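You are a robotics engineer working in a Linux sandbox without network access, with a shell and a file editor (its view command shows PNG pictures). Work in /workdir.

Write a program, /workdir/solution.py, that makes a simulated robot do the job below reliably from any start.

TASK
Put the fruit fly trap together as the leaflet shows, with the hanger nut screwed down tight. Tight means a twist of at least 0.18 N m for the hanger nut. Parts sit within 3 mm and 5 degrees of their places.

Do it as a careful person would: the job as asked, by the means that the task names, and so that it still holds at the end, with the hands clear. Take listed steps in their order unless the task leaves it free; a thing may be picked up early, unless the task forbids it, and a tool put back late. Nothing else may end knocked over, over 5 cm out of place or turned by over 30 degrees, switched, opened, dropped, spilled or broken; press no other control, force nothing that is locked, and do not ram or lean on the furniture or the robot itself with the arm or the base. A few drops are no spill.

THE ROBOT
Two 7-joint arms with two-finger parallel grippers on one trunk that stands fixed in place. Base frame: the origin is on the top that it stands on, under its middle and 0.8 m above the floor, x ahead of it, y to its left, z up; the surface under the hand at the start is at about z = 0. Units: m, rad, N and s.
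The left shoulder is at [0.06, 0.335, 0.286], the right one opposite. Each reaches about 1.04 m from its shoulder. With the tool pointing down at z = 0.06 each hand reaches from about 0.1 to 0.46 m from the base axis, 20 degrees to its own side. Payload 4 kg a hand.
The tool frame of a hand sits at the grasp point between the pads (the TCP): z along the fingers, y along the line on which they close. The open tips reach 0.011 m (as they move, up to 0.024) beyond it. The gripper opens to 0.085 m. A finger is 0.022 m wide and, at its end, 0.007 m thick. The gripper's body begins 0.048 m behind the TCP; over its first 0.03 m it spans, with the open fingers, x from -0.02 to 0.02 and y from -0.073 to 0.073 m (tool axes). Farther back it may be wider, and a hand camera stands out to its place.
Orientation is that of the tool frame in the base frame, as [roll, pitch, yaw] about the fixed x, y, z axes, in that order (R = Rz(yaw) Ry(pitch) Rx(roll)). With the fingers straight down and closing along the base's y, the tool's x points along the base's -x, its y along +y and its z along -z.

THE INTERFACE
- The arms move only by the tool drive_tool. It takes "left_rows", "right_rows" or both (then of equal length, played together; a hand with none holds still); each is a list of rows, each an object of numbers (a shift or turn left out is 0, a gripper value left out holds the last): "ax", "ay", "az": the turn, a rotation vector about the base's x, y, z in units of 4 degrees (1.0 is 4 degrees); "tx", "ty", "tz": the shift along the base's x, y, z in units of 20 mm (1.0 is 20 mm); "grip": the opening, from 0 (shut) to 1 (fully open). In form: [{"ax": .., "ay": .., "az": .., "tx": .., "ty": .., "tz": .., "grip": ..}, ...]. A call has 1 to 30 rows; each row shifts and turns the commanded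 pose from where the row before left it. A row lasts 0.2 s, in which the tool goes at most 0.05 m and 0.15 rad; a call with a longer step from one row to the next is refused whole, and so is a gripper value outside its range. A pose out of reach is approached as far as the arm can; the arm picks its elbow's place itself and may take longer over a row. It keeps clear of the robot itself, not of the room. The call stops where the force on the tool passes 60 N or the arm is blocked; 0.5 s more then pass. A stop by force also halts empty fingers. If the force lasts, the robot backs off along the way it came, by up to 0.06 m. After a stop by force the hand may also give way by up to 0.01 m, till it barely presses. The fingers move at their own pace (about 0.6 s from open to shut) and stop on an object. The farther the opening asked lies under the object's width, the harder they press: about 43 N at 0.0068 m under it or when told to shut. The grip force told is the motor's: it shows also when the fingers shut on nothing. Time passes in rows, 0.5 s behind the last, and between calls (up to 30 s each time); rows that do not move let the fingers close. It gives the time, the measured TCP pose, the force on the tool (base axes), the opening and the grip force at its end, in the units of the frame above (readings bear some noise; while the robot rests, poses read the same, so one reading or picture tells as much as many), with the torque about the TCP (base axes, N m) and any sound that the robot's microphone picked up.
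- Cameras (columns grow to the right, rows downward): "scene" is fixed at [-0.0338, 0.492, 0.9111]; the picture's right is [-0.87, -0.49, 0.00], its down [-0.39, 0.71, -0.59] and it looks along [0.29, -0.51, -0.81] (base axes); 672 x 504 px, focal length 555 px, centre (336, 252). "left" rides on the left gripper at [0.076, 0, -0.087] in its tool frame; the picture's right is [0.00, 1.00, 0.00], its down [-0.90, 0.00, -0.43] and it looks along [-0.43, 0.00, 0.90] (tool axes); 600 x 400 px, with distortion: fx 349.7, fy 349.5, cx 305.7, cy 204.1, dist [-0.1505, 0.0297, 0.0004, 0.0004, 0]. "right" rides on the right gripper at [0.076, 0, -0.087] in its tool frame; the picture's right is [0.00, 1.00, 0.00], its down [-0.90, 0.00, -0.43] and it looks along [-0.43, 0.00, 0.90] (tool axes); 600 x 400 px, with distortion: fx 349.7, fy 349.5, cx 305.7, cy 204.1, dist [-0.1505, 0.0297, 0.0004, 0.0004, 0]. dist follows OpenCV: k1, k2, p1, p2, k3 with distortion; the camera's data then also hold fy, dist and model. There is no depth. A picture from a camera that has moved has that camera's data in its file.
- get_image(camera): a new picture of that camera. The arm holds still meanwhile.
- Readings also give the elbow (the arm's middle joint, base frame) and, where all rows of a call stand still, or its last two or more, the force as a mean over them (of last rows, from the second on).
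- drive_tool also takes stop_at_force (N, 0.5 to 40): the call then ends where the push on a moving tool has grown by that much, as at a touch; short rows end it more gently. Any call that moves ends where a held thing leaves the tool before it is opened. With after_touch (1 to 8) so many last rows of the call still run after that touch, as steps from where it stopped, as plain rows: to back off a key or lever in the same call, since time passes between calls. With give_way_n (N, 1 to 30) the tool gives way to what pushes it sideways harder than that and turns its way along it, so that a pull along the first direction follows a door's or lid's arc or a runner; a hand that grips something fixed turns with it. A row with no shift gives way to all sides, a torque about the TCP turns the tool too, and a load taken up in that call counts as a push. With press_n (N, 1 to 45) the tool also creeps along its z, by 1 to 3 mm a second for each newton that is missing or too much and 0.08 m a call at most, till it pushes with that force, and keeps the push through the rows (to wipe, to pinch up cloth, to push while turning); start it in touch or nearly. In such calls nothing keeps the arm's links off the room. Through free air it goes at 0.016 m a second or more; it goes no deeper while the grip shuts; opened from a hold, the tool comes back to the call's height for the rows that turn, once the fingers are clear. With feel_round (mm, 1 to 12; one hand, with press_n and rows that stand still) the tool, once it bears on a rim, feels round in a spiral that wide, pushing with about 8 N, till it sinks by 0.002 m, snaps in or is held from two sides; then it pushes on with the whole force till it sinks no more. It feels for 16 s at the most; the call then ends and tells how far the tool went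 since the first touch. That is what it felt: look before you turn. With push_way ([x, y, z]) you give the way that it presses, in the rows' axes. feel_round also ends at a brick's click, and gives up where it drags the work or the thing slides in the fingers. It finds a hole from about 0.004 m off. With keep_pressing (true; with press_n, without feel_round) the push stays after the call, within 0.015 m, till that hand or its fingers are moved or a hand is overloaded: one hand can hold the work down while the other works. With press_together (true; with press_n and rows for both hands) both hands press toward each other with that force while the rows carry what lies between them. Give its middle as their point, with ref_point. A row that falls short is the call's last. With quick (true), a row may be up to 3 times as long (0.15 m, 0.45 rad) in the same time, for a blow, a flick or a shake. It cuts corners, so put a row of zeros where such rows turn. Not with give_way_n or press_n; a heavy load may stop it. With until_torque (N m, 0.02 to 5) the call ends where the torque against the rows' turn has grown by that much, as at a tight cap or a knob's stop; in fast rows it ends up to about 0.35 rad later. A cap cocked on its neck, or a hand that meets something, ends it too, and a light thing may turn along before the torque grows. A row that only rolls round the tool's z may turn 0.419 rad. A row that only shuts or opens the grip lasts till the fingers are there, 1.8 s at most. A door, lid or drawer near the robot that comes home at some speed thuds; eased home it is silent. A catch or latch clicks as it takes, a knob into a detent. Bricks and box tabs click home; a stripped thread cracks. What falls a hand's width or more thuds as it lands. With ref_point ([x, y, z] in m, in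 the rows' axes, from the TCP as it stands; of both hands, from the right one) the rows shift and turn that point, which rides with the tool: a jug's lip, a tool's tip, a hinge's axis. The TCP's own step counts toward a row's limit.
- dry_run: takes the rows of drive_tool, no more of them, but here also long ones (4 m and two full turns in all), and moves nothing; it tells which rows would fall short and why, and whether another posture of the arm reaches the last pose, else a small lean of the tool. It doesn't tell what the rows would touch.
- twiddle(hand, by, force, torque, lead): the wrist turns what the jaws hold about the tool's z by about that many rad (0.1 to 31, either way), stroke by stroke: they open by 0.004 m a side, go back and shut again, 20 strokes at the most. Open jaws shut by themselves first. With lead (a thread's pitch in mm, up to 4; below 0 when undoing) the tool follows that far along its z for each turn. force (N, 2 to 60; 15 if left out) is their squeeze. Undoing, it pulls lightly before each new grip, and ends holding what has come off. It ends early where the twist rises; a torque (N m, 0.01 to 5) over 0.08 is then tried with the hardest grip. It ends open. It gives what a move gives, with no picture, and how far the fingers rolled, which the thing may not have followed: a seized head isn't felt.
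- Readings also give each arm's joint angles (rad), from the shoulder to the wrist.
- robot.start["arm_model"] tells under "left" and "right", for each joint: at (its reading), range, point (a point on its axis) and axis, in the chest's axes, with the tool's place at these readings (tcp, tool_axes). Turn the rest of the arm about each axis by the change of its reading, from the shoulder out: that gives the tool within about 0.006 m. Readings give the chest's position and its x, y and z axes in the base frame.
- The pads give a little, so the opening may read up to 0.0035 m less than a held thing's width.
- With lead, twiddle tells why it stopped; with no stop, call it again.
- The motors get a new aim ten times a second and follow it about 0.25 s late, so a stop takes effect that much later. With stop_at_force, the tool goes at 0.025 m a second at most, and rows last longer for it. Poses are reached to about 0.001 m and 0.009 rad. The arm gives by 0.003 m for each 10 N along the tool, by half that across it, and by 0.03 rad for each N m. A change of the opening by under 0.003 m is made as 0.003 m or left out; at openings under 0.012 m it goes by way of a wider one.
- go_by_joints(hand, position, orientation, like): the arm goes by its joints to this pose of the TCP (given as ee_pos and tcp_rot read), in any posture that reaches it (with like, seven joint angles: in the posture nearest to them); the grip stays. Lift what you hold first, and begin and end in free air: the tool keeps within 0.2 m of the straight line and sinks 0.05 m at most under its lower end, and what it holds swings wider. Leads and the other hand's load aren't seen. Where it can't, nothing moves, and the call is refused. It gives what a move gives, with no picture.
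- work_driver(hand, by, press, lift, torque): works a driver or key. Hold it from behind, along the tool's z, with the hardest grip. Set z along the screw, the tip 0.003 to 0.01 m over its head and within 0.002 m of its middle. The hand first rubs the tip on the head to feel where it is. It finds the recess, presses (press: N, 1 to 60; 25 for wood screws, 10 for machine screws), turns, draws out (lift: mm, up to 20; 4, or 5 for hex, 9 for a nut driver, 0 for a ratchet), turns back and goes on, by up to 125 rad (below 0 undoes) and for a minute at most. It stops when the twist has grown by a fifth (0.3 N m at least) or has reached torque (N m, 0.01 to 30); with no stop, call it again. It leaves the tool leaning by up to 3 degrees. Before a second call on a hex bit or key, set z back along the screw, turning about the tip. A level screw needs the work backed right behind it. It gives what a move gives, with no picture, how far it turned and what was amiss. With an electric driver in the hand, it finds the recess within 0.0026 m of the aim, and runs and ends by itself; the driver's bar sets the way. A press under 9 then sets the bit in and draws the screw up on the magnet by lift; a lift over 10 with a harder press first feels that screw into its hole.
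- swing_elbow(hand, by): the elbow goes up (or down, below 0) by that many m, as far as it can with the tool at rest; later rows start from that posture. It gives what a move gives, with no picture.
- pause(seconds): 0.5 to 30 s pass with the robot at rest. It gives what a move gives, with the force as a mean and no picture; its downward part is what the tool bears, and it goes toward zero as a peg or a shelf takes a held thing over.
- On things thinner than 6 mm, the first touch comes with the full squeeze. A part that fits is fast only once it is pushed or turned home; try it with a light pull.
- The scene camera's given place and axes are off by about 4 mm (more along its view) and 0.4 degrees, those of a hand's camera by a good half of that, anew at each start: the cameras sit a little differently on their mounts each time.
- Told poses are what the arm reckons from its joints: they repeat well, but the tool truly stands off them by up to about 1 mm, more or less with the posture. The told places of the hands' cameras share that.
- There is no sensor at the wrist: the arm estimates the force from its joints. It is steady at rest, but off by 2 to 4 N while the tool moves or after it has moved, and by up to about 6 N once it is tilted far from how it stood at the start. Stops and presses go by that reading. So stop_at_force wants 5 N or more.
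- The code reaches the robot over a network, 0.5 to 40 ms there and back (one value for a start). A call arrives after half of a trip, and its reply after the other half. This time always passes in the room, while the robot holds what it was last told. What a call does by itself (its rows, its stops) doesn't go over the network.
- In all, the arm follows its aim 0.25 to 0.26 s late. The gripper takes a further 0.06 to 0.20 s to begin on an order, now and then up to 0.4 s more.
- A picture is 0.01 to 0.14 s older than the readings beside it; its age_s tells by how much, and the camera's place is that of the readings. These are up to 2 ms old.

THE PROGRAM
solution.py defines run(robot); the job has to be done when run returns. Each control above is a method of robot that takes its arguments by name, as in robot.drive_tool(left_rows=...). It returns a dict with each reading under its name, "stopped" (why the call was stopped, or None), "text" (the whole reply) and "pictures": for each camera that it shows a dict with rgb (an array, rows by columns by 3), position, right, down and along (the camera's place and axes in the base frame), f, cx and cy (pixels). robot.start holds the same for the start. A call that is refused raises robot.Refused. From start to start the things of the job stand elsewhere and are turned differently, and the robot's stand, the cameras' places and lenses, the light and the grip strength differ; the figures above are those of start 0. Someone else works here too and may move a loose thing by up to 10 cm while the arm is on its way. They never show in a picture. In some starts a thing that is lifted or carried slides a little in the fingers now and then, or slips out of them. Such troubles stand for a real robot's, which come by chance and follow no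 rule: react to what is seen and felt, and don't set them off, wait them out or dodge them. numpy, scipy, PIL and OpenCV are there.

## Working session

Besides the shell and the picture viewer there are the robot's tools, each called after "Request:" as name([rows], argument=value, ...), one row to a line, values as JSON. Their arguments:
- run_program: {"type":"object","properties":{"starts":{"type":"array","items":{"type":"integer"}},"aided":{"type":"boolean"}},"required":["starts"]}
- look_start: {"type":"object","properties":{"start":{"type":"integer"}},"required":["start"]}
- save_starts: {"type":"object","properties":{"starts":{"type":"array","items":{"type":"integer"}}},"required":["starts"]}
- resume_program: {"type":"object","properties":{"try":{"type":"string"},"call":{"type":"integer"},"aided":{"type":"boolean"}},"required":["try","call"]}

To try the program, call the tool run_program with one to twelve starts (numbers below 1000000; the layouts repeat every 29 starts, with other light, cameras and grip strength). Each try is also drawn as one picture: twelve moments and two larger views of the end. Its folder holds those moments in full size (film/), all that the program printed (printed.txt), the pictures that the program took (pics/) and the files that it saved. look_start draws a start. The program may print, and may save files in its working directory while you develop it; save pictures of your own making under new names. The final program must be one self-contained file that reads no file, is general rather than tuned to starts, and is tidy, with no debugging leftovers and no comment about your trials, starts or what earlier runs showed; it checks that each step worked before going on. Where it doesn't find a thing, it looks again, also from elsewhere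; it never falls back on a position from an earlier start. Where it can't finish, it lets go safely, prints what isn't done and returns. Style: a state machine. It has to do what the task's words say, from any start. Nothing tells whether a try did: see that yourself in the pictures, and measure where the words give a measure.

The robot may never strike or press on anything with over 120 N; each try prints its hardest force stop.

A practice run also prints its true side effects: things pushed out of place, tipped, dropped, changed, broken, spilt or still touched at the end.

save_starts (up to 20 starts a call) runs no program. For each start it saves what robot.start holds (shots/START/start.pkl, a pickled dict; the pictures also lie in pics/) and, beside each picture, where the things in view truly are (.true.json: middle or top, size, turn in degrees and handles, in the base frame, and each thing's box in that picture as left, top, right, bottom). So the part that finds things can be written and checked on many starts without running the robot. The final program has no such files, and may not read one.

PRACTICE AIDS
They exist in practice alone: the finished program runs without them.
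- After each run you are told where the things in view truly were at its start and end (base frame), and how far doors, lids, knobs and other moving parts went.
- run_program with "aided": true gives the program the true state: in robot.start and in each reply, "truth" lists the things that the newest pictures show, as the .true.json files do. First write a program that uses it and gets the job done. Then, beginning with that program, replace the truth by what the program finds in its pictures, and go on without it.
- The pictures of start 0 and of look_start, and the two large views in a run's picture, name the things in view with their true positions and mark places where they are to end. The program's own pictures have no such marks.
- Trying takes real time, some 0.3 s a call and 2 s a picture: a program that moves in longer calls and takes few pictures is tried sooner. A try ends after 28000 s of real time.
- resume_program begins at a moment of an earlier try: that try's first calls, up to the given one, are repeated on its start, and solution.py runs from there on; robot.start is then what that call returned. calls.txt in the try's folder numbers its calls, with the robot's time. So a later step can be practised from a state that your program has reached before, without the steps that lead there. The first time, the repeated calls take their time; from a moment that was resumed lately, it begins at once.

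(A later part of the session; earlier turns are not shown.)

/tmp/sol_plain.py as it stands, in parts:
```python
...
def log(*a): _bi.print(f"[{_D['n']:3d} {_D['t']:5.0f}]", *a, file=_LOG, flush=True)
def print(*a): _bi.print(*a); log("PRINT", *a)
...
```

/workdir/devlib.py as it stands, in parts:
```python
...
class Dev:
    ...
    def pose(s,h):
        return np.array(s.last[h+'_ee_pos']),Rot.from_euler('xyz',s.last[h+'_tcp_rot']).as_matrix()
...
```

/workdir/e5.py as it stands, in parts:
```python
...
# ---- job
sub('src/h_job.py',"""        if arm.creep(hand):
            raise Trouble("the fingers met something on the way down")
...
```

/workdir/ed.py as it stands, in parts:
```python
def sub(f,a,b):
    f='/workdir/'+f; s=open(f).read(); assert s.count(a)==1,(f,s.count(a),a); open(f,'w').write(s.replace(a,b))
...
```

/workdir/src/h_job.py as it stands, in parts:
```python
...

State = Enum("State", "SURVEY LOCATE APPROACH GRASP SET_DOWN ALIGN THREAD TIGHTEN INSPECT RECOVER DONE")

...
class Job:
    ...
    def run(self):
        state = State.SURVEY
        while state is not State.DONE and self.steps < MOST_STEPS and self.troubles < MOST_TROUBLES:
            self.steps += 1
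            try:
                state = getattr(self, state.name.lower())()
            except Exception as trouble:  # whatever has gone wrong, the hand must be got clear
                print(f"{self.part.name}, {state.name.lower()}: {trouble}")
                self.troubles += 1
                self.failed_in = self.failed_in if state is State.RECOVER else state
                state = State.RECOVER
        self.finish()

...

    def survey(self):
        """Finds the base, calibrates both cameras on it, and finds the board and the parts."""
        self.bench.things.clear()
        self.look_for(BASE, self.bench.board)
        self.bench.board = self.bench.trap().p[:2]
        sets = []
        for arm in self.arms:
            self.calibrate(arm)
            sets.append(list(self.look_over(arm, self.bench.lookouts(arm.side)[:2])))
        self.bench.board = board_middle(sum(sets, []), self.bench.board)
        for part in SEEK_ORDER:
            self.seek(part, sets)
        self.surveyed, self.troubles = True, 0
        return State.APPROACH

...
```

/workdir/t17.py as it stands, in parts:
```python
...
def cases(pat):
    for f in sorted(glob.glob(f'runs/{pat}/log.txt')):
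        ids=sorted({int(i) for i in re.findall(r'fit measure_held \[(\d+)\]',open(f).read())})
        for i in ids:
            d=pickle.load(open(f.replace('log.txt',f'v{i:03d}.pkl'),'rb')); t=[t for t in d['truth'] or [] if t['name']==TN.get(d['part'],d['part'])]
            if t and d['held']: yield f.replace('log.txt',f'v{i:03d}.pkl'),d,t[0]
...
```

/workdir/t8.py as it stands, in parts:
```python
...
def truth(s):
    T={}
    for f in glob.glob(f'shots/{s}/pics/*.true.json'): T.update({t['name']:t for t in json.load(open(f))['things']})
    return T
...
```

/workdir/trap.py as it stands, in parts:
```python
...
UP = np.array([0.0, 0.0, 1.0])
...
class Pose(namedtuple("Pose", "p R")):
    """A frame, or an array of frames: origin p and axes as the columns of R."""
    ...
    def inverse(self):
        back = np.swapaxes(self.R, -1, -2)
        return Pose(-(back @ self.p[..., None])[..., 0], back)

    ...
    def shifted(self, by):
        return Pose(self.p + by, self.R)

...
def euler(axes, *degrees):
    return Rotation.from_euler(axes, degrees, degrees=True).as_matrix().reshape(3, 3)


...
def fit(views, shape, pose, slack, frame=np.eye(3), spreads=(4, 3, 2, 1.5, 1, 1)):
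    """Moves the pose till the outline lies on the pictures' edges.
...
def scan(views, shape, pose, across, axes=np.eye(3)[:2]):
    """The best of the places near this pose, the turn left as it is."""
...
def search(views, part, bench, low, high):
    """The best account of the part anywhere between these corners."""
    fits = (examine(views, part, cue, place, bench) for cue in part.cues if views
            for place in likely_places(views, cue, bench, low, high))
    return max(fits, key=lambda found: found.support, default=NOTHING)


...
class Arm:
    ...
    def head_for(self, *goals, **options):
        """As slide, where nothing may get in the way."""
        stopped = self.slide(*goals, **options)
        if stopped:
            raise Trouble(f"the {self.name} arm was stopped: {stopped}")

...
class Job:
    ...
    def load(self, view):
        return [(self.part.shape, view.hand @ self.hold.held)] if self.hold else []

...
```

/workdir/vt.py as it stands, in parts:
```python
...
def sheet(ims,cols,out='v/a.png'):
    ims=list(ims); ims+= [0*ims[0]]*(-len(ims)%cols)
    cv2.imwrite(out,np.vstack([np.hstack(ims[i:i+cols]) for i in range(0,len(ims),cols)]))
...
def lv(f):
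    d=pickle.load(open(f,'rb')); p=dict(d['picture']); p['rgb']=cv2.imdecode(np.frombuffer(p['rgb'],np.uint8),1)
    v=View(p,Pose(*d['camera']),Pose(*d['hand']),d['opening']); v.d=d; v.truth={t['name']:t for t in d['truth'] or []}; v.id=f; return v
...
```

```bash
cd /workdir; cat > t42.py <<'E'
import pickle,glob,json,numpy as np
for n in range(22,29):
    d=f'shots/{n}'
    s=pickle.load(open(d+'/start.pkl','rb'))
    T={}
    for f in glob.glob(d+'/pics/*.true.json'):
        t=json.load(open(f)); t=t if isinstance(t,list) else t.get('things',t)
        for x in t: T[x['name']]=x
    print(d,T.get('trap base',{}).get('centre'),'L',s['left_ee_pos'],'R',s['right_ee_pos'])
for k,v in T.items(): print(k,{a:b for a,b in v.items() if a not in('name','box')})
E
python t42.py; cat t8.py; cat vt.py; cat t13.py; cat ed.py
```

```text
shots/22 None L [0.5371, 0.082, 0.2881] R [0.4737, -0.2649, 0.2821]
shots/23 [0.285, 0.055, 0.094] L [0.4334, 0.1542, 0.3419] R [0.4844, -0.2453, 0.2927]
shots/24 [0.285, 0.055, 0.094] L [0.4281, 0.1672, 0.3454] R [0.4261, -0.1721, 0.3232]
shots/25 [0.235, 0.005, 0.094] L [0.4313, 0.1586, 0.3142] R [0.4497, -0.3057, 0.3276]
shots/26 [0.285, 0.055, 0.094] L [0.4553, 0.065, 0.3736] R [0.4651, -0.2812, 0.3198]
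shots/27 [0.285, 0.055, 0.094] L [0.4416, 0.1281, 0.3137] R [0.4166, -0.1959, 0.3607]
shots/28 [0.285, 0.005, 0.094] L [0.4541, 0.0705, 0.3677] R [0.4149, -0.3512, 0.3103]
strainer disc {'centre': [0.204, -0.252, 0.027], 'size': [0.08, 0.08, 0.024], 'yaw': 139.0, 'tilt': 0, 'foot_top_z': [0.015, 0.039]}
lure holder {'centre': [0.33, -0.338, 0.025], 'size': [0.042, 0.042, 0.02], 'yaw': -90.0, 'tilt': 0, 'foot_top_z': [0.015, 0.035]}
lure ring {'centre': [0.312, -0.218, 0.031], 'size': [0.03, 0.03, 0.032], 'yaw': 50.0, 'tilt': 0, 'foot_top_z': [0.015, 0.047]}
trap sleeve {'centre': [0.221, 0.123, 0.049], 'size': [0.09, 0.09, 0.068], 'yaw': -93.0, 'tilt': 0, 'foot_top_z': [0.015, 0.083]}
entry plate {'centre': [0.285, -0.125, 0.031], 'size': [0.096, 0.096, 0.032], 'yaw': -90.0, 'tilt': 0, 'foot_top_z': [0.015, 0.047]}
rain shield {'centre': [0.295, 0.268, 0.033], 'size': [0.116, 0.116, 0.036], 'yaw': -90.0, 'tilt': 0, 'foot_top_z': [0.015, 0.051]}
hanger nut {'centre': [0.353, 0.178, 0.029], 'size': [0.028, 0.028, 0.037], 'yaw': -1.0, 'tilt': 90, 'foot_top_z': [0.015, 0.043]}
trap leaflet {'centre': [0.483, 0.224, 0.167], 'size': [0.42, 0.193, 0.265], 'yaw': -91.0, 'tilt': 0, 'foot_top_z': [0.034, 0.299]}
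pouch top {'centre': [0.519, -0.107, 0.127], 'corners': [[0.587, -0.06, 0.163], [0.526, -0.03, 0.092], [0.454, -0.15, 0.092], [0.508, -0.19, 0.163]], 'top_z': 0.176}
sack top {'centre': [0.704, -0.245, 0.332], 'corners': [[0.768, -0.072, 0.297], [0.695, -0.094, 0.213], [0.603, -0.396, 0.225], [0.764, -0.353, 0.213]], 'top_z': 0.477}
potting scoop {'centre': [0.335, -0.47, 0.021], 'size': [0.219, 0.075, 0.041], 'yaw': -28.0, 'tilt': 0, 'foot_top_z': [0.0, 0.041], 'handles': [[0.393, -0.5, 0.025]]}
worm castings sack {'centre': [0.643, -0.221, 0.106], 'size': [0.431, 0.413, 0.211], 'yaw': -125.0, 'tilt': 0, 'foot_top_z': [0.0, 0.211]}
mycorrhizae pouch {'centre': [0.459, -0.072, 0.054], 'size': [0.152, 0.052, 0.1], 'yaw': -121.0, 'tilt': 43, 'foot_top_z': [0.0, 0.109]}
trap leaflet stand {'centre': [0.478, 0.225, 0.017], 'size': [0.22, 0.17, 0.034], 'yaw': -90.0, 'tilt': 0, 'foot_top_z': [0.0, 0.034]}
trap base {'centre': [0.285, 0.005, 0.094], 'size': [0.098, 0.098, 0.157], 'yaw': -90.0, 'tilt': 0, 'foot_top_z': [0.015, 0.172]}
measuring jug {'centre': [0.5, -0.66, 0.073], 'size': [0.173, 0.12, 0.145], 'yaw': -130.0, 'tilt': 0, 'foot_top_z': [0.0, 0.145], 'handles': [[0.448, -0.722, 0.08]]}
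from vt import *
import time,sys,types
def truth(s):
    T={}
    for f in glob.glob(f'shots/{s}/pics/*.true.json'): T.update({t['name']:t for t in json.load(open(f))['things']})
    return T
def world(s,rng):
    T=truth(s); st=pickle.load(open(f'shots/{s}/start.pkl','rb')); rb=types.SimpleNamespace(start=st)
    arms=[Arm(rb,'left'),Arm(rb,'right')]; b=Bench(); b.board=np.array((T.get('trap work board') or T.get('trap base') or {'centre':[.235,.005]})['centre'][:2])
    b.things['base']=(BASE.shape,Pose(np.r_[b.board,.015],np.eye(3)))
    for n,p in PT.items():
        if n in T and p is not BASE:
            t=T[n]; c=np.array(t['centre'])
            R=euler('ZYZ',rng.uniform(0,360),90,rng.uniform(0,180)) if t['tilt'] and p is NUT else euler('ZY',t['yaw']-90,90) if t['tilt']==90 else euler('ZY',180,t['tilt']) if t['tilt'] else np.eye(3)
            b.things[p.name]=(p.shape,Pose(c-R[:,2]*p.shape.height/2,R))
    return arms,b,Planner(arms,b)
def d(c): return f"{c.cost:.1f} {c.arm.name[0]} g{c.grip.lean if c.grip else ''} h{heading_of(c.hand.R):.0f}" if c.cost<np.inf else 'NONE'
if __name__=='__main__':
  for s in range(int(sys.argv[1]),int(sys.argv[2])):
    arms,b,P=world(s,np.random.default_rng(s)); o=f'{s}:'; t0=time.time()
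    for p in ORDER:
        if p.name not in b.things: continue
        pose=b.things[p.name][1]; o+=' | '+p.name.split()[-1][:3]
        for k in range(4):
            c=P.pickup(p,pose); o+=' '+d(c)
            if c.cost==np.inf: break
            if c.grip in p.grips and P.at_rod(c.arm,p,c.grip,c.held).cost<np.inf: break
            e=P.set_down(c.arm,p,c.grip,c.held)
            if e.cost==np.inf: o+=' NOSPOT'; break
            pose=e.hand@c.held; o+=f' >({pose.p[0]:.2f},{pose.p[1]:.2f},t{pose.tilt():.0f})'
        del b.things[p.name]
    print(o,f'{time.time()-t0:.0f}s',flush=True)
import pickle,cv2,numpy as np,json,glob
from trap import *
CAM=Pose(np.array([0.076,0,-0.087]),np.column_stack([[0,1,0],[-0.9026,0,-0.4305],[-0.4305,0,0.9026]]))
def mkview(p,opening=0.085,err=np.zeros(6)):
    cam=Pose(np.array(p['position']),np.column_stack([p[k] for k in ('right','down','along')]))
    return View(p,cam@Pose(err[:3],turn(err[3:])),cam@CAM.inverse(),opening)
def pv(f,opening=0.085,err=np.zeros(6)):
    r=pickle.load(open(f,'rb')); p=list(r['pictures'].values())[0]; v=mkview(p,opening,err); v.truth={t['name']:t for t in r.get('truth',[])}; v.cam=list(r['pictures'])[0]; return v
def overlay(v,shape,pose,size=440,gamma=0.7,box=None):
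    pts,n,t=v.edges_of(shape,pose); px=v.project(pose.place(pts))
    allp=v.project(pose.place(np.vstack([shape.ring_points,[[0,0,shape.height]]]))) if box is None else box
    lo,hi=allp.min(0),allp.max(0); c=(lo+hi)/2; h=(hi-lo).max()/2+8; s=size/2/h
    M=np.array([[s,0,size/2-s*c[0]],[0,s,size/2-s*c[1]]])
    im=cv2.warpAffine((255*(v.picture['rgb'][:,:,::-1]/255.)**gamma).astype(np.uint8),M,(size,size),flags=cv2.INTER_CUBIC)
    for p,nn,tt in zip(px,n,t):
        q=M@np.r_[p,1]; cv2.circle(im,(int(q[0]*8),int(q[1]*8)),8,(0,255,255) if tt.any() else (255,255,0),-1,cv2.LINE_AA,3)
    return im
def sheet(ims,cols,out='v/a.png'):
    ims=list(ims); ims+= [0*ims[0]]*(-len(ims)%cols)
    cv2.imwrite(out,np.vstack([np.hstack(ims[i:i+cols]) for i in range(0,len(ims),cols)]))
def label(im,s): cv2.putText(im,s,(3,13),0,0.42,(0,0,0),3); cv2.putText(im,s,(3,13),0,0.42,(255,255,255),1); return im
PT={'trap base':BASE,'strainer disc':STRAINER,'lure holder':HOLDER,'lure ring':RING,'trap sleeve':SLEEVE,'entry plate':PLATE,'rain shield':SHIELD,'hanger nut':NUT}
SH={k:p.shape for k,p in PT.items()}
def lv(f):
    d=pickle.load(open(f,'rb')); p=dict(d['picture']); p['rgb']=cv2.imdecode(np.frombuffer(p['rgb'],np.uint8),1)
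    v=View(p,Pose(*d['camera']),Pose(*d['hand']),d['opening']); v.d=d; v.truth={t['name']:t for t in d['truth'] or []}; v.id=f; return v
def raw(v,scale=1,gamma=0.8):
    im=(255*(v.picture['rgb'][:,:,::-1]/255.)**gamma).astype(np.uint8); return cv2.resize(im,None,fx=scale,fy=scale,interpolation=cv2.INTER_AREA) if scale!=1 else im
from vt import *
import sys
ims=[]
for a in sys.argv[1:]:
    r,i=a.split(':'); v=lv(f'runs/{r}/v{int(i):03d}.pkl'); ims.append(label(raw(v),f'{r} {i} {v.d["state"]} {v.d["part"]}'))
sheet(ims,2)
def sub(f,a,b):
    f='/workdir/'+f; s=open(f).read(); assert s.count(a)==1,(f,s.count(a),a); open(f,'w').write(s.replace(a,b))
def between(f,a,b,new):
    f='/workdir/'+f; s=open(f).read(); i=s.index(a); j=s.index(b,i) if b else len(s); open(f,'w').write(s[:i]+new+s[j:])
```

View /workdir/start0/pics/000_scene.png

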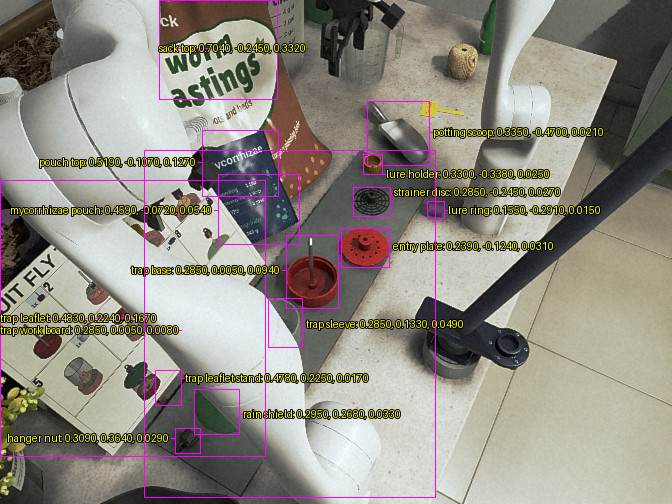

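```bash
cd /workdir; head -12 runs/031_start22/log.txt; python - <<'E'
from vt import *
ims=[cv2.resize(cv2.imread(f'shots/22/pics/000_{c}.png'),(600,450)) for c in('scene','left')]
sheet(ims,2)
from t8 import truth
for k,v in truth(22).items(): print(k,v['centre'],v.get('size'))
E
```

```text
[  0     0] clock 05:44:18
[  0     0] STATE survey strainer disc left  cost 0.0 cpu 0 real 0 board 
[  1     2]    go_by r   [286.4, -502.7, 331.0] h90 F [1.5, -0.1, -0.4] Tz -0.06 op 0.0853 
[  2     5]    go_by r   [99.3, -740.0, 380.2] h-0 F [1.5, -1.1, 1.9] Tz -0.01 op 0.0853 
[  4     8]    go_by l   [330.2, 141.1, 291.2] h-131 F [3.1, -0.9, 5.5] Tz -0.39 op 0.0853 stopped (left hand): the force on the tool passed its limit at 71 N (the readings are from after the stop); th
[  4     8] PRINT strainer disc, survey: the left arm was stopped: stopped (left hand): the force on the tool passed its limit at 71 N (the readings are from after the stop); the commanded pose is now the measured one
[  4     8] STATE recover strainer disc left  cost 0.2 cpu 0 real 20 board 
[  5     9] STATE survey strainer disc left  cost 0.2 cpu 0 real 23 board 
[  6    12]    go_by l   [227.6, 46.7, 265.0] h-135 F [0.1, -0.2, -1.8] Tz 0.09 op 0.0853 
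[  9    15]    go_by l   [198.2, 188.0, 265.1] h-135 F [0.4, -2.2, -1.3] Tz -0.07 op 0.0853 
[ 12    19]    go_by l   [231.4, 363.9, 264.8] h-90 F [2.1, 0.7, 0.1] Tz 0.06 op 0.0853 
[ 15    27]    go_by l   [153.6, 98.5, 265.3] h-45 F [0.9, -0.2, -0.3] Tz -0.02 op 0.0853 
strainer disc [0.235, -0.245, 0.027] [0.08, 0.08, 0.024]
lure holder [0.244, -0.35, 0.025] [0.042, 0.042, 0.02]
lure ring [0.151, -0.202, 0.031] [0.03, 0.03, 0.032]
trap sleeve [0.2, 0.119, 0.049] [0.09, 0.09, 0.068]
entry plate [0.235, -0.125, 0.031] [0.096, 0.096, 0.032]
rain shield [0.245, 0.268, 0.033] [0.116, 0.116, 0.036]
hanger nut [0.26, 0.365, 0.029] [0.028, 0.028, 0.037]
sack top [0.654, -0.245, 0.332] None
pouch top [0.469, -0.107, 0.127] None
worm castings sack [0.593, -0.221, 0.106] [0.431, 0.413, 0.211]
trap leaflet [0.433, 0.224, 0.167] [0.42, 0.193, 0.265]
full water bottle [0.783, 0.08, 0.163] [0.127, 0.127, 0.326]
mycorrhizae pouch [0.409, -0.072, 0.054] [0.152, 0.052, 0.1]
trap leaflet stand [0.428, 0.225, 0.017] [0.22, 0.17, 0.034]
part-used water bottle [0.802, -0.09, 0.163] [0.127, 0.127, 0.326]
potting scoop [0.285, -0.47, 0.021] [0.219, 0.075, 0.041]
```

View /workdir/v/a.png

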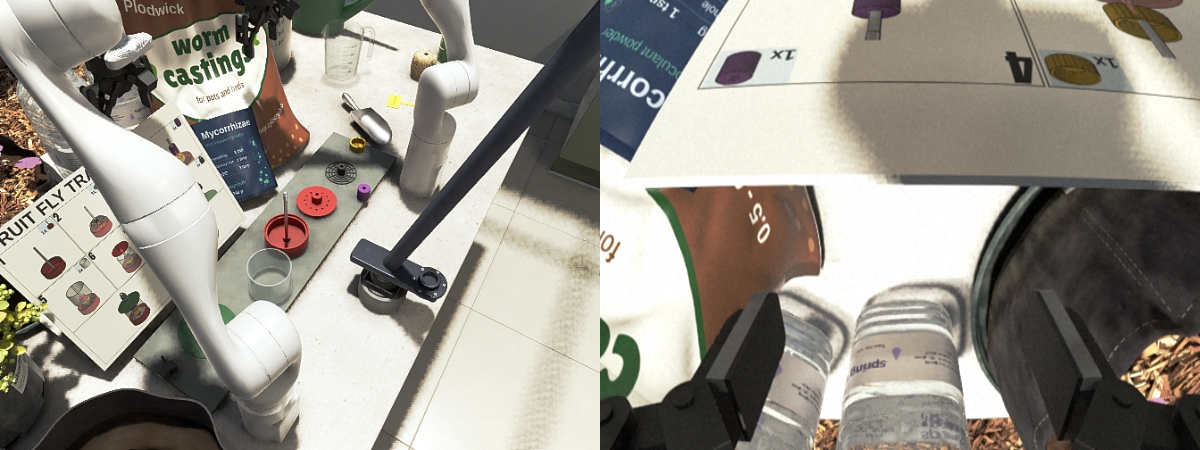

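```bash
cd /workdir; python - <<'E'
from ed import *
sub('src/h_job.py','"SURVEY LOCATE APPROACH','"WITHDRAW SURVEY LOCATE APPROACH')
sub('src/h_job.py','''        state = State.SURVEY
        while''','''        state = State.WITHDRAW
        while''')
sub('src/h_job.py','''    def survey(self):
''','''    def withdraw(self):
        """Lifts both hands over the leaflet's top and draws them back to the board."""
        for arm in self.arms:
            lifted = arm.aim.shifted(max(0.38 - arm.aim.p[2], 0) * UP)
            arm.head_for(lifted, lifted.shifted((min(0.34 - lifted.p[0], 0), 0, 0)), step=0.025)
        return State.SURVEY

    def survey(self):
''')
E
sh build.sh; cat t20.py t21.py; grep -n "sleeve" runs/031_start26/log.txt | sed -n 1,80p | cut -c1-190
```

```text
"""offline test of measure_held variants"""
from t17 import *
import time,collections
SL=(0.002,0.001,0.002,0.5,2.0,0.5)
def old(view,shape,pose):
    starts=(pose,scan([view],shape,pose,0.008,view.camera.R.T[:2]).pose)
    f=max((fit([view],shape,s,SL,view.hand.R) for s in starts),key=lambda f:f.support)
    return f if f.support>=.3 else f._replace(pose=pose)
def allfits(view,shape,pose,slack):
    starts=[pose]+[scan([view],shape,pose.shifted(-drop*UP),0.005,view.camera.R.T[:2]).pose for drop in (0,0.005,0.01,0.015)]
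    return [fit([view],shape,s,slack,view.hand.R) for s in starts]
def pick(F,pose,k,shape,key='support'):
    f=max(F,key=lambda f:f.support*(1-k*np.linalg.norm(f.pose.at(shape.height/2)-pose.at(shape.height/2))))
    return f if f.support>=.3 else f._replace(pose=pose)
if __name__=='__main__':
    L=[c for c in pickle.load(open('held_cases.pkl','rb')) if '027_' in c[0] and not ('start6' in c[0] and int(c[0][-7:-4])>94)]; R=[]
    for f,name,state,t in L[int(sys.argv[1])::2]:
        v=lv(f); p=BY[name]; prior=v.hand@Pose(*v.d['held']); c=np.array(t['centre'])
        for up in (0,0.008):
            pose=prior.shifted(up*UP); r=dict(f=f,name=name,state=state,up=up,c=c,tilt=t['tilt'],prior=tuple(pose),old=old(v,p.shape,pose))
            r['a']=allfits(v,p.shape,pose,SL); r['b']=allfits(v,p.shape,pose,(0.0015,0.0007,0.0015,0.5,3.0,0.5))
            R.append(r)
    pickle.dump(R,open(f'held_res{sys.argv[1]}.pkl','wb'))
from t20 import *
R=pickle.load(open('held_res0.pkl','rb'))+pickle.load(open('held_res1.pkl','rb'))
for up in (0,.008):
  for nm,fn in [('old',lambda r,s:r['old'])]+[(f'{w} k{k}',lambda r,s,w=w,k=k:pick(r[w],Pose(*r['prior']),k,s)) for w in 'ab' for k in (0,10,20)]:
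    E=collections.defaultdict(list)
    for r in R:
        if r['up']==up: s=BY[r['name']].shape; e=(fn(r,s).pose.at(s.height/2)-r['c'])*1e3; E[r['name'].split()[-1]].append((np.hypot(*e[:2]),abs(e[2])))
    print(up,nm.ljust(6),' | '.join('%s %.1f/%.1f %.1f/%.1f'%(k[:4],np.mean(np.array(e)[:,0]),np.max(np.array(e)[:,0]),np.mean(np.array(e)[:,1]),np.max(np.array(e)[:,1])) for k,e in sorted(E.items())))
30:[ 51   103]   search [6, 7] sleeve sup 0.50 [212.9, 182.2, 49.1] t0 ERR [-0.1, 1.2, 0.1] tilt 0/0
31:[ 51   103]   search [12, 13] sleeve sup 0.35 [206.3, 119.9, 58.3] t97 ERR [-6.7, -61.1, 9.3] tilt 97/0
224:[229   459] STATE approach sleeve right 37 cost 0.4 cpu 60 real 721 board [285.2, 56.7]
230:[237   472]   search [50, 51] sleeve sup 0.58 [212.7, 181.9, 49.3] t0 ERR [-0.3, 0.9, 0.3] tilt 0/0
231:[237   472] STATE grasp sleeve right 22 cost 0.2 cpu 66 real 740 board 
235:[242   485]   fit grasp [52] sleeve sup 0.64 [212.0, 181.6, 15.6] d [-0.7, -0.3, 0.3] t0.0 ERR [-1.0, 0.6, 0.6] tilt 0/0 
237:[244   488] STATE align sleeve right 22 cost 0.2 cpu 66 real 756 board 
238:[244   488] DROP sleeve align [214.3, 130.7, 266.3]
240:[245   491] PRINT sleeve, align: the right arm was stopped: the held thing left the tool (dev)
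241:[245   491] STATE recover sleeve right 22 cost 0.1 cpu 66 real 760 board 
243:[247   493] STATE locate sleeve right 22 cost 0.1 cpu 66 real 762 board 
245:[250   496]   search [53] sleeve sup 0.53 [220.7, 156.4, 49.1] t0 ERR [-0.3, 0.4, 0.1] tilt 0/0
246:[250   496] STATE approach sleeve right  cost 0.2 cpu 69 real 768 board [285.2, 56.7]
252:[258   508]   search [54, 55] sleeve sup 0.56 [220.9, 156.7, 49.3] t0 ERR [-0.1, 0.7, 0.3] tilt 0/0
253:[258   508] STATE grasp sleeve right 22 cost 0.3 cpu 80 real 801 board 
257:[263   527]   fit grasp [56] sleeve sup 0.58 [220.4, 157.1, 15.9] d [-0.5, 0.4, 0.6] t0.3 ERR [-0.5, 0.9, 0.9] tilt 0/0 
259:[265   530] STATE align sleeve right 22 cost 0.3 cpu 80 real 823 board 
261:[271   537]   fit measure_held [58] sleeve sup 0.30 [166.9, -80.3, 189.9] d [-1.0, -0.7, -2.4] t0.4 ERR [1.8, -4.1, -1.1] tilt 0/8 
262:[271   537]   fit measure_held [58] sleeve sup 0.35 [168.1, -78.9, 192.4] d [0.3, -1.0, 0.1] t0.7 ERR [2.8, -2.6, 1.4] tilt 1/8 
263:[271   537]   fit measure_held [58] sleeve sup 0.36 [165.0, -79.3, 186.7] d [-0.1, -0.6, -0.4] t0.3 ERR [0.0, -3.5, -4.3] tilt 0/8 
264:[271   537]   fit measure_held [58] sleeve sup 0.33 [163.5, -82.3, 182.4] d [0.1, 0.0, 0.1] t0.3 ERR [-1.6, -6.2, -8.6] tilt 0/8 
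267:[271   537] STATE thread sleeve right 22 cost 0.1 cpu 81 real 837 board 
270:[275   542]   fit measure_held [59] sleeve sup 0.37 [285.1, 56.6, 190.2] d [-0.3, -0.0, 0.3] t0.3 ERR [2.3, -2.6, 1.2] tilt 0/8 
271:[275   542]   fit measure_held [59] sleeve sup 0.33 [288.2, 50.5, 189.2] d [0.1, -0.1, -0.9] t0.9 ERR [4.8, -8.3, 0.2] tilt 1/8 
272:[275   542]   fit measure_held [59] sleeve sup 0.41 [283.4, 54.8, 185.3] d [-0.3, 0.0, 0.4] t0.1 ERR [0.4, -4.2, -3.7] tilt 0/8 
273:[275   542]   fit measure_held [59] sleeve sup 0.30 [288.3, 50.3, 180.1] d [0.0, 0.1, -0.1] t0.5 ERR [5.4, -8.9, -8.9] tilt 0/8 
291:[302   579] STATE inspect sleeve right 22 cost 0.1 cpu 81 real 934 board 
296:[307   584]   fit on_the_rod [60, 61] sleeve sup 0.48 [285.5, 56.8, 46.1] d [0.2, -0.2, 1.1] t0.4 ERR [2.7, -4.3, -3.9] tilt 0/25 
297:[307   584]   fit on_the_rod [60, 61] sleeve sup 0.48 [285.3, 56.6, 47.8] d [0.0, -0.4, -3.2] t0.2 ERR [2.4, -4.5, -2.2] tilt 0/25 
298:[307   584] PRINT sleeve, inspect: it is not on the trap
299:[307   584] STATE recover sleeve right 22 cost 0.1 cpu 83 real 944 board 
301:[309   588] STATE approach sleeve right 22 cost 0.1 cpu 83 real 947 board [285.2, 56.7]
302:[309   588] STATE locate sleeve right 22 cost 0.1 cpu 83 real 947 board 
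304:[312   592]   search [62] sleeve sup 0.21 [155.4, -211.1, 44.4] t90 ERR [-127.6, -272.1, -39.6] tilt 90/25
306:[315   597]   search [62, 63] sleeve sup 0.43 [282.4, 72.3, 75.4] t153 ERR [-0.6, 11.3, -8.6] tilt 153/25
307:[315   597] STATE approach sleeve right  cost 0.3 cpu 90 real 968 board [285.2, 56.7]
314:[323   612] STATE grasp sleeve right 22 cost 1.6 cpu 97 real 989 board 
318:[328   627]   fit grasp [66] sleeve sup 0.19 [277.0, 85.7, 45.3] d [-0.1, -1.3, 0.1] t27.4 ERR [-0.6, 10.0, -8.6] tilt 27/25 
320:[330   629] STATE align sleeve right 22 cost 1.6 cpu 97 real 1008 board 
322:[336   638]   fit measure_held [68] sleeve sup 0.31 [271.4, -122.2, 192.9] d [0.4, -0.1, -0.1] t0.9 ERR [-3.1, -1.1, -13.1] tilt 1/2 
323:[336   638]   fit measure_held [68] sleeve sup 0.37 [271.6, -124.7, 193.9] d [0.9, -0.2, 1.0] t0.1 ERR [-3.5, -3.7, -12.1] tilt 0/2 
324:[336   638]   fit measure_held [68] sleeve sup 0.33 [272.4, -124.7, 187.1] d [-0.7, 0.3, -1.0] t1.6 ERR [-1.7, -3.8, -18.9] tilt 2/2 
325:[336   638]   fit measure_held [68] sleeve sup 0.36 [272.6, -124.8, 183.2] d [-0.6, 0.2, 0.1] t1.3 ERR [-1.6, -3.9, -22.8] tilt 1/2 
328:[336   638] STATE thread sleeve right 22 cost 0.4 cpu 99 real 1030 board 
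331:[340   643]   fit measure_held [69] sleeve sup 0.38 [287.1, 58.3, 192.2] d [-0.1, 0.5, 1.9] t0.6 ERR [-3.5, -2.7, -9.8] tilt 1/2 
332:[340   643]   fit measure_held [69] sleeve sup 0.39 [287.6, 59.1, 189.3] d [0.3, 0.1, -0.9] t0.6 ERR [-3.7, -2.0, -12.7] tilt 1/2 
333:[340   643]   fit measure_held [69] sleeve sup 0.37 [290.3, 55.7, 186.1] d [0.8, -0.5, 0.6] t1.3 ERR [-1.1, -4.7, -15.9] tilt 1/2 
334:[340   643]   fit measure_held [69] sleeve sup 0.38 [286.6, 58.0, 180.2] d [-0.6, 0.2, -0.0] t0.8 ERR [-4.4, -2.5, -21.8] tilt 1/2 
340:[347   659] STATE inspect sleeve right 22 cost 0.4 cpu 99 real 1066 board 
345:[352   665]   fit on_the_rod [70, 71] sleeve sup 0.43 [287.0, 58.0, 45.9] d [0.2, -0.1, 0.9] t0.6 ERR [0.7, 2.1, -1.1] tilt 1/14 
346:[352   665]   fit on_the_rod [70, 71] sleeve sup 0.44 [286.7, 58.0, 48.5] d [-0.1, -0.1, -2.5] t0.6 ERR [0.5, 1.7, 1.5] tilt 1/14 
347:[352   665]   fit on_the_rod [70, 71] sleeve sup 0.41 [286.9, 58.4, 54.2] d [0.1, 0.2, -2.8] t0.5 ERR [0.8, 2.6, 7.2] tilt 1/14 
348:[352   665] PRINT sleeve, inspect: it is not on the trap
349:[352   665] STATE recover sleeve right 22 cost 0.4 cpu 101 real 1077 board 
351:[354   668] STATE approach sleeve right 22 cost 0.4 cpu 101 real 1079 board [285.2, 56.7]
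352:[354   668] STATE locate sleeve right 22 cost 0.4 cpu 101 real 1079 board 
355:[360   675]   search [72, 73] sleeve sup 0.21 [380.0, -121.4, 58.6] t11 ERR [94.0, -177.4, -22.4] tilt 11/14
358:[366   689]   search [74, 75] sleeve sup 0.20 [216.5, -289.6, 56.7] t10 ERR [-69.5, -345.6, -24.3] tilt 10/14
360:[369   694]   search [75, 76] sleeve sup 0.24 [219.6, -289.7, 61.5] t86 ERR [-66.4, -345.7, -19.5] tilt 86/14
364:[375   715]   search [77] sleeve sup 0.26 [129.4, 392.0, 44.4] t90 ERR [-156.6, 336.0, -36.6] tilt 90/14
366:[378   722]   search [77, 78] sleeve sup 0.22 [66.3, 153.6, 44.4] t90 ERR [-219.7, 97.6, -36.6] tilt 90/14
368:[381   730]   search [78, 79] sleeve sup 0.23 [153.8, 416.4, 44.4] t90 ERR [-132.2, 360.4, -36.6] tilt 90/14
370:[384   751]   search [79, 80] sleeve sup 0.30 [303.8, 368.6, 59.4] t90 ERR [17.8, 312.6, -21.6] tilt 90/14
371:[384   751] PRINT sleeve, locate: the sleeve is not to be seen
372:[384   751] STATE recover sleeve left  cost 0.4 cpu 130 real 1183 board 
373:[385   755] STATE inspect sleeve left  cost 0.4 cpu 130 real 1187 board 
378:[389   758]   fit on_the_rod [81, 82] sleeve sup 0.42 [287.8, 58.8, 49.1] d [0.1, 0.7, -1.9] t0.8 ERR [1.9, 2.4, 2.1] tilt 1/14 
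379:[389   758] PRINT sleeve, inspect: it is not on the trap
380:[389   758] STATE recover sleeve left  cost 0.4 cpu 132 real 1194 board 
381:[390   761] STATE approach sleeve left  cost 0.4 cpu 132 real 1196 board [285.2, 56.7]
382:[390   761] STATE locate sleeve left  cost 0.4 cpu 132 real 1196 board 
386:[397   773]   search [83, 84] sleeve sup 0.22 [55.0, 82.7, 40.6] t8 ERR [-231.0, 26.7, -40.4] tilt 8/14
388:[400   791]   search [84, 85] sleeve sup 0.45 [39.5, 438.3, 44.4] t90 ERR [-246.5, 382.3, -36.6] tilt 90/14
389:[400   791] STATE approach sleeve left  cost 0.9 cpu 140 real 1235 board [285.2, 56.7]
394:[407   821] PRINT sleeve, approach: the right arm fell short of its goal
395:[407   821] STATE recover sleeve right 34 cost 7.2 cpu 140 real 1263 board 
397:[409   823] STATE locate sleeve right 34 cost 7.2 cpu 140 real 1264 board 
399:[412   829]   search [86] sleeve sup 0.25 [142.6, -124.5, 44.4] t97 ERR [-143.4, -180.5, -36.6] tilt 97/14
401:[415   835]   search [86, 87] sleeve sup 0.23 [238.9, -287.8, 55.8] t87 ERR [-47.1, -343.8, -25.2] tilt 87/14
404:[421   846]   search [88, 89] sleeve sup 0.21 [15.8, -412.8, 34.0] t0 ERR [-270.2, -468.8, -47.0] tilt 0/14
```

```bash
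cd /workdir; cat t17.py; cat > t43.py <<'E'
import glob,re,collections,numpy as np,sys
S=collections.defaultdict(dict)
for f in sorted(glob.glob('runs/03[0-9]_*/log.txt')):
    for l in open(f):
        m=re.search(r'fit measure_held \[(\d+)\] (.+?) sup ([\d.]+) .* ERR (\[.*\]) tilt (\d+)/(\w+)',l)
        if m:
            k=(f.split('/')[1],int(m[1])); s=float(m[3])
            if k not in S[m[2]] or s>S[m[2]][k][0]: S[m[2]][k]=(s,eval(m[4]),int(m[5]),m[6])
for p,d in S.items():
    s=np.array([v[0] for v in d.values()]); print(p,len(s),np.percentile(s,[0,5,25,50,100]))
    for k,v in d.items():
        if v[3]!='None' and (abs(v[2]-int(v[3]))>3 and p!='lure ring' and abs(180-v[2]-int(v[3]))>3 or np.hypot(*v[1][:2])>2.5 or 2<int(v[3])<30): print('    ',k,v)
E
python t43.py
```

```text
"""held fits: list big changes of the true held pose"""
from vt import *
import re,sys
TN={'sleeve':'trap sleeve'}; BY={p.name:p for p in ORDER}
def cases(pat):
    for f in sorted(glob.glob(f'runs/{pat}/log.txt')):
        ids=sorted({int(i) for i in re.findall(r'fit measure_held \[(\d+)\]',open(f).read())})
        for i in ids:
            d=pickle.load(open(f.replace('log.txt',f'v{i:03d}.pkl'),'rb')); t=[t for t in d['truth'] or [] if t['name']==TN.get(d['part'],d['part'])]
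            if t and d['held']: yield f.replace('log.txt',f'v{i:03d}.pkl'),d,t[0]
if __name__=='__main__':
    for f,d,t in cases(sys.argv[1]):
        p=BY[d['part']]; hand=Pose(*d['hand']); pose=hand@Pose(*d['held']); e=(np.array(t['centre'])-pose.at(p.shape.height/2))*1e3
        if np.linalg.norm(e)>3.5 or abs(t['tilt']-pose.tilt())>3: print(f[5:-4],d['state'],d['part'],'true-prior',e.round(1),'tool',(e@hand.R).round(1),'tilt %.0f/%s'%(pose.tilt(),t['tilt']))
strainer disc 48 [0.43 0.49 0.54 0.59 0.74]
     ('030_start18', 18) (0.54, [-2.6, 0.1, 1.8], 0, '0')
     ('031_start13', 22) (0.54, [-0.1, 0.1, -0.2], 3, '4')
     ('031_start21', 22) (0.63, [0.9, 1.2, -0.4], 6, '7')
     ('031_start24', 22) (0.55, [-0.8, 3.2, 1.8], 1, '0')
lure holder 51 [0.48  0.545 0.62  0.68  0.83 ]
     ('030_start18', 34) (0.61, [-3.0, 0.5, -0.2], 0, '0')
     ('030_start18', 35) (0.52, [-2.6, -0.1, -0.1], 0, '0')
     ('031_start18', 49) (0.57, [-1.7, 0.8, 0.4], 2, '3')
     ('031_start22', 44) (0.57, [1.6, 1.3, -6.4], 7, '1')
     ('031_start28', 33) (0.68, [0.1, -3.1, -1.9], 0, '0')
     ('031_start28', 34) (0.76, [-0.8, -2.7, -1.9], 0, '1')
lure ring 48 [0.42   0.507  0.5675 0.64   0.78  ]
     ('030_start10', 40) (0.42, [-0.7, 1.4, -0.4], 3, '3')
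     ('030_start12', 35) (0.65, [-2.9, -0.2, -0.8], 90, '90')
     ('031_start13', 46) (0.74, [2.4, -1.7, -1.0], 90, '90')
     ('031_start28', 51) (0.58, [0.3, 1.2, 1.0], 5, '14')
     ('031_start28', 52) (0.53, [1.2, 1.1, -0.8], 1, '9')
     ('031_start5', 46) (0.66, [1.0, 1.4, -2.0], 4, '8')
     ('031_start5', 47) (0.59, [0.9, 1.2, -1.1], 3, '4')
sleeve 41 [0.31 0.36 0.44 0.5  0.67]
     ('030_start10', 47) (0.32, [-5.4, 2.3, -1.2], 0, '3')
     ('030_start10', 48) (0.44, [-4.1, 0.8, -2.7], 0, '4')
     ('030_start11', 42) (0.44, [-1.4, -2.2, -3.2], 1, '2')
     ('030_start11', 43) (0.48, [-1.9, -1.7, -4.0], 0, '1')
     ('030_start18', 51) (0.5, [-2.7, -0.9, 1.3], 1, '1')
     ('030_start19', 42) (0.46, [-2.5, 0.9, -1.9], 0, '1')
     ('030_start19', 43) (0.53, [-2.7, 0.6, 0.4], 1, '2')
     ('031_start26', 58) (0.36, [0.0, -3.5, -4.3], 0, '8')
     ('031_start26', 59) (0.41, [0.4, -4.2, -3.7], 0, '8')
     ('031_start26', 68) (0.37, [-3.5, -3.7, -12.1], 0, '2')
     ('031_start26', 69) (0.39, [-3.7, -2.0, -12.7], 1, '2')
     ('031_start5', 58) (0.31, [1.0, 1.6, 0.1], 2, '4')
entry plate 29 [0.43  0.618 0.68  0.72  0.84 ]
     ('030_start13', 55) (0.7, [1.4, -1.8, 0.0], 5, '1')
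     ('030_start13', 56) (0.75, [1.5, -0.9, 1.0], 0, '5')
     ('030_start18', 58) (0.71, [-2.5, -0.3, 0.8], 0, '0')
rain shield 26 [0.47   0.5025 0.56   0.585  0.67  ]
hanger nut 56 [0.32  0.37  0.54  0.675 0.92 ]
     ('030_start10', 70) (0.68, [-0.1, 3.4, -0.1], 87, '89')
     ('030_start10', 71) (0.83, [-2.4, -1.8, -0.1], 91, '92')
     ('030_start11', 70) (0.64, [0.6, 3.4, -1.3], 90, '90')
     ('030_start12', 78) (0.46, [-0.6, 1.0, 0.2], 5, '4')
     ('030_start12', 83) (0.87, [-1.2, 2.3, -2.6], 1, '0')
     ('030_start12', 84) (0.7, [-2.6, 1.9, -5.6], 1, '0')
     ('030_start13', 70) (0.32, [2.0, 2.5, -2.0], 90, '90')
     ('030_start19', 70) (0.41, [-4.7, 1.6, -1.3], 90, '90')
     ('030_start19', 71) (0.49, [3.0, 0.9, -5.5], 7, '2')
     ('030_start19', 76) (0.82, [-4.1, 1.8, -5.2], 1, '0')
     ('030_start19', 77) (0.72, [-3.5, 0.6, -2.9], 0, '1')
     ('030_start2', 70) (0.63, [4.8, -0.5, -1.9], 91, '90')
     ('030_start4', 70) (0.54, [-2.0, -4.1, -2.1], 90, '90')
     ('030_start4', 71) (0.42, [-2.1, 1.9, -1.9], 2, '1')
     ('031_start13', 118) (0.42, [1.4, -4.2, 1.4], 90, '90')
```

```bash
cd /workdir; cat > t44.py <<'E'
"""offline test of pivot multi-start in measure_held"""
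from t17 import *
import time,collections
SL=(0.0015, 0.0007, 0.0015, 0.5, 3.0, 0.5)
def old(view,shape,pose):
    starts = [scan([view], shape, pose.shifted(-slid * UP), 0.006, view.camera.R.T[:2]).pose for slid in (0, 0.005, 0.01)]
    return [fit([view], shape, start, SL, view.hand.R) for start in [pose] + starts]
def new(view,shape,pose):
    hand=view.hand; held=hand.inverse()@pose; out=[]
    for pivot in (0,-4,4,-8,8,-13,13):
        for slid in (0,0.005,0.01,-0.006):
            s=(hand@Pose(np.zeros(3),euler('y',pivot))@held).shifted(-slid*UP)
            for st in ([s] if slid==0 else [])+[scan([view],shape,s,0.004,hand.R.T[[0,2]]).pose]:
                out.append((pivot,slid,fit([view],shape,st,SL,hand.R)))
    return out
if __name__=='__main__':
    L=list(cases('03[01]_*')); R=[]
    for f,d,t in L[int(sys.argv[1])::2]:
        v=lv(f); p=BY[d['part']]; pose=v.hand@Pose(*d['held']); t0=time.time()
        R.append(dict(f=f,name=p.name,c=np.array(t['centre']),tilt=t['tilt'],prior=pose,hand=v.hand,old=old(v,p.shape,pose),new=new(v,p.shape,pose),dt=time.time()-t0))
    pickle.dump(R,open(f'held_res{sys.argv[1]}.pkl','wb'))
E
export OMP_NUM_THREADS=1; time (python t44.py 0 & python t44.py 1; wait)
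```

```text
real	1m37.732s
user	3m12.485s
sys	0m0.735s
```

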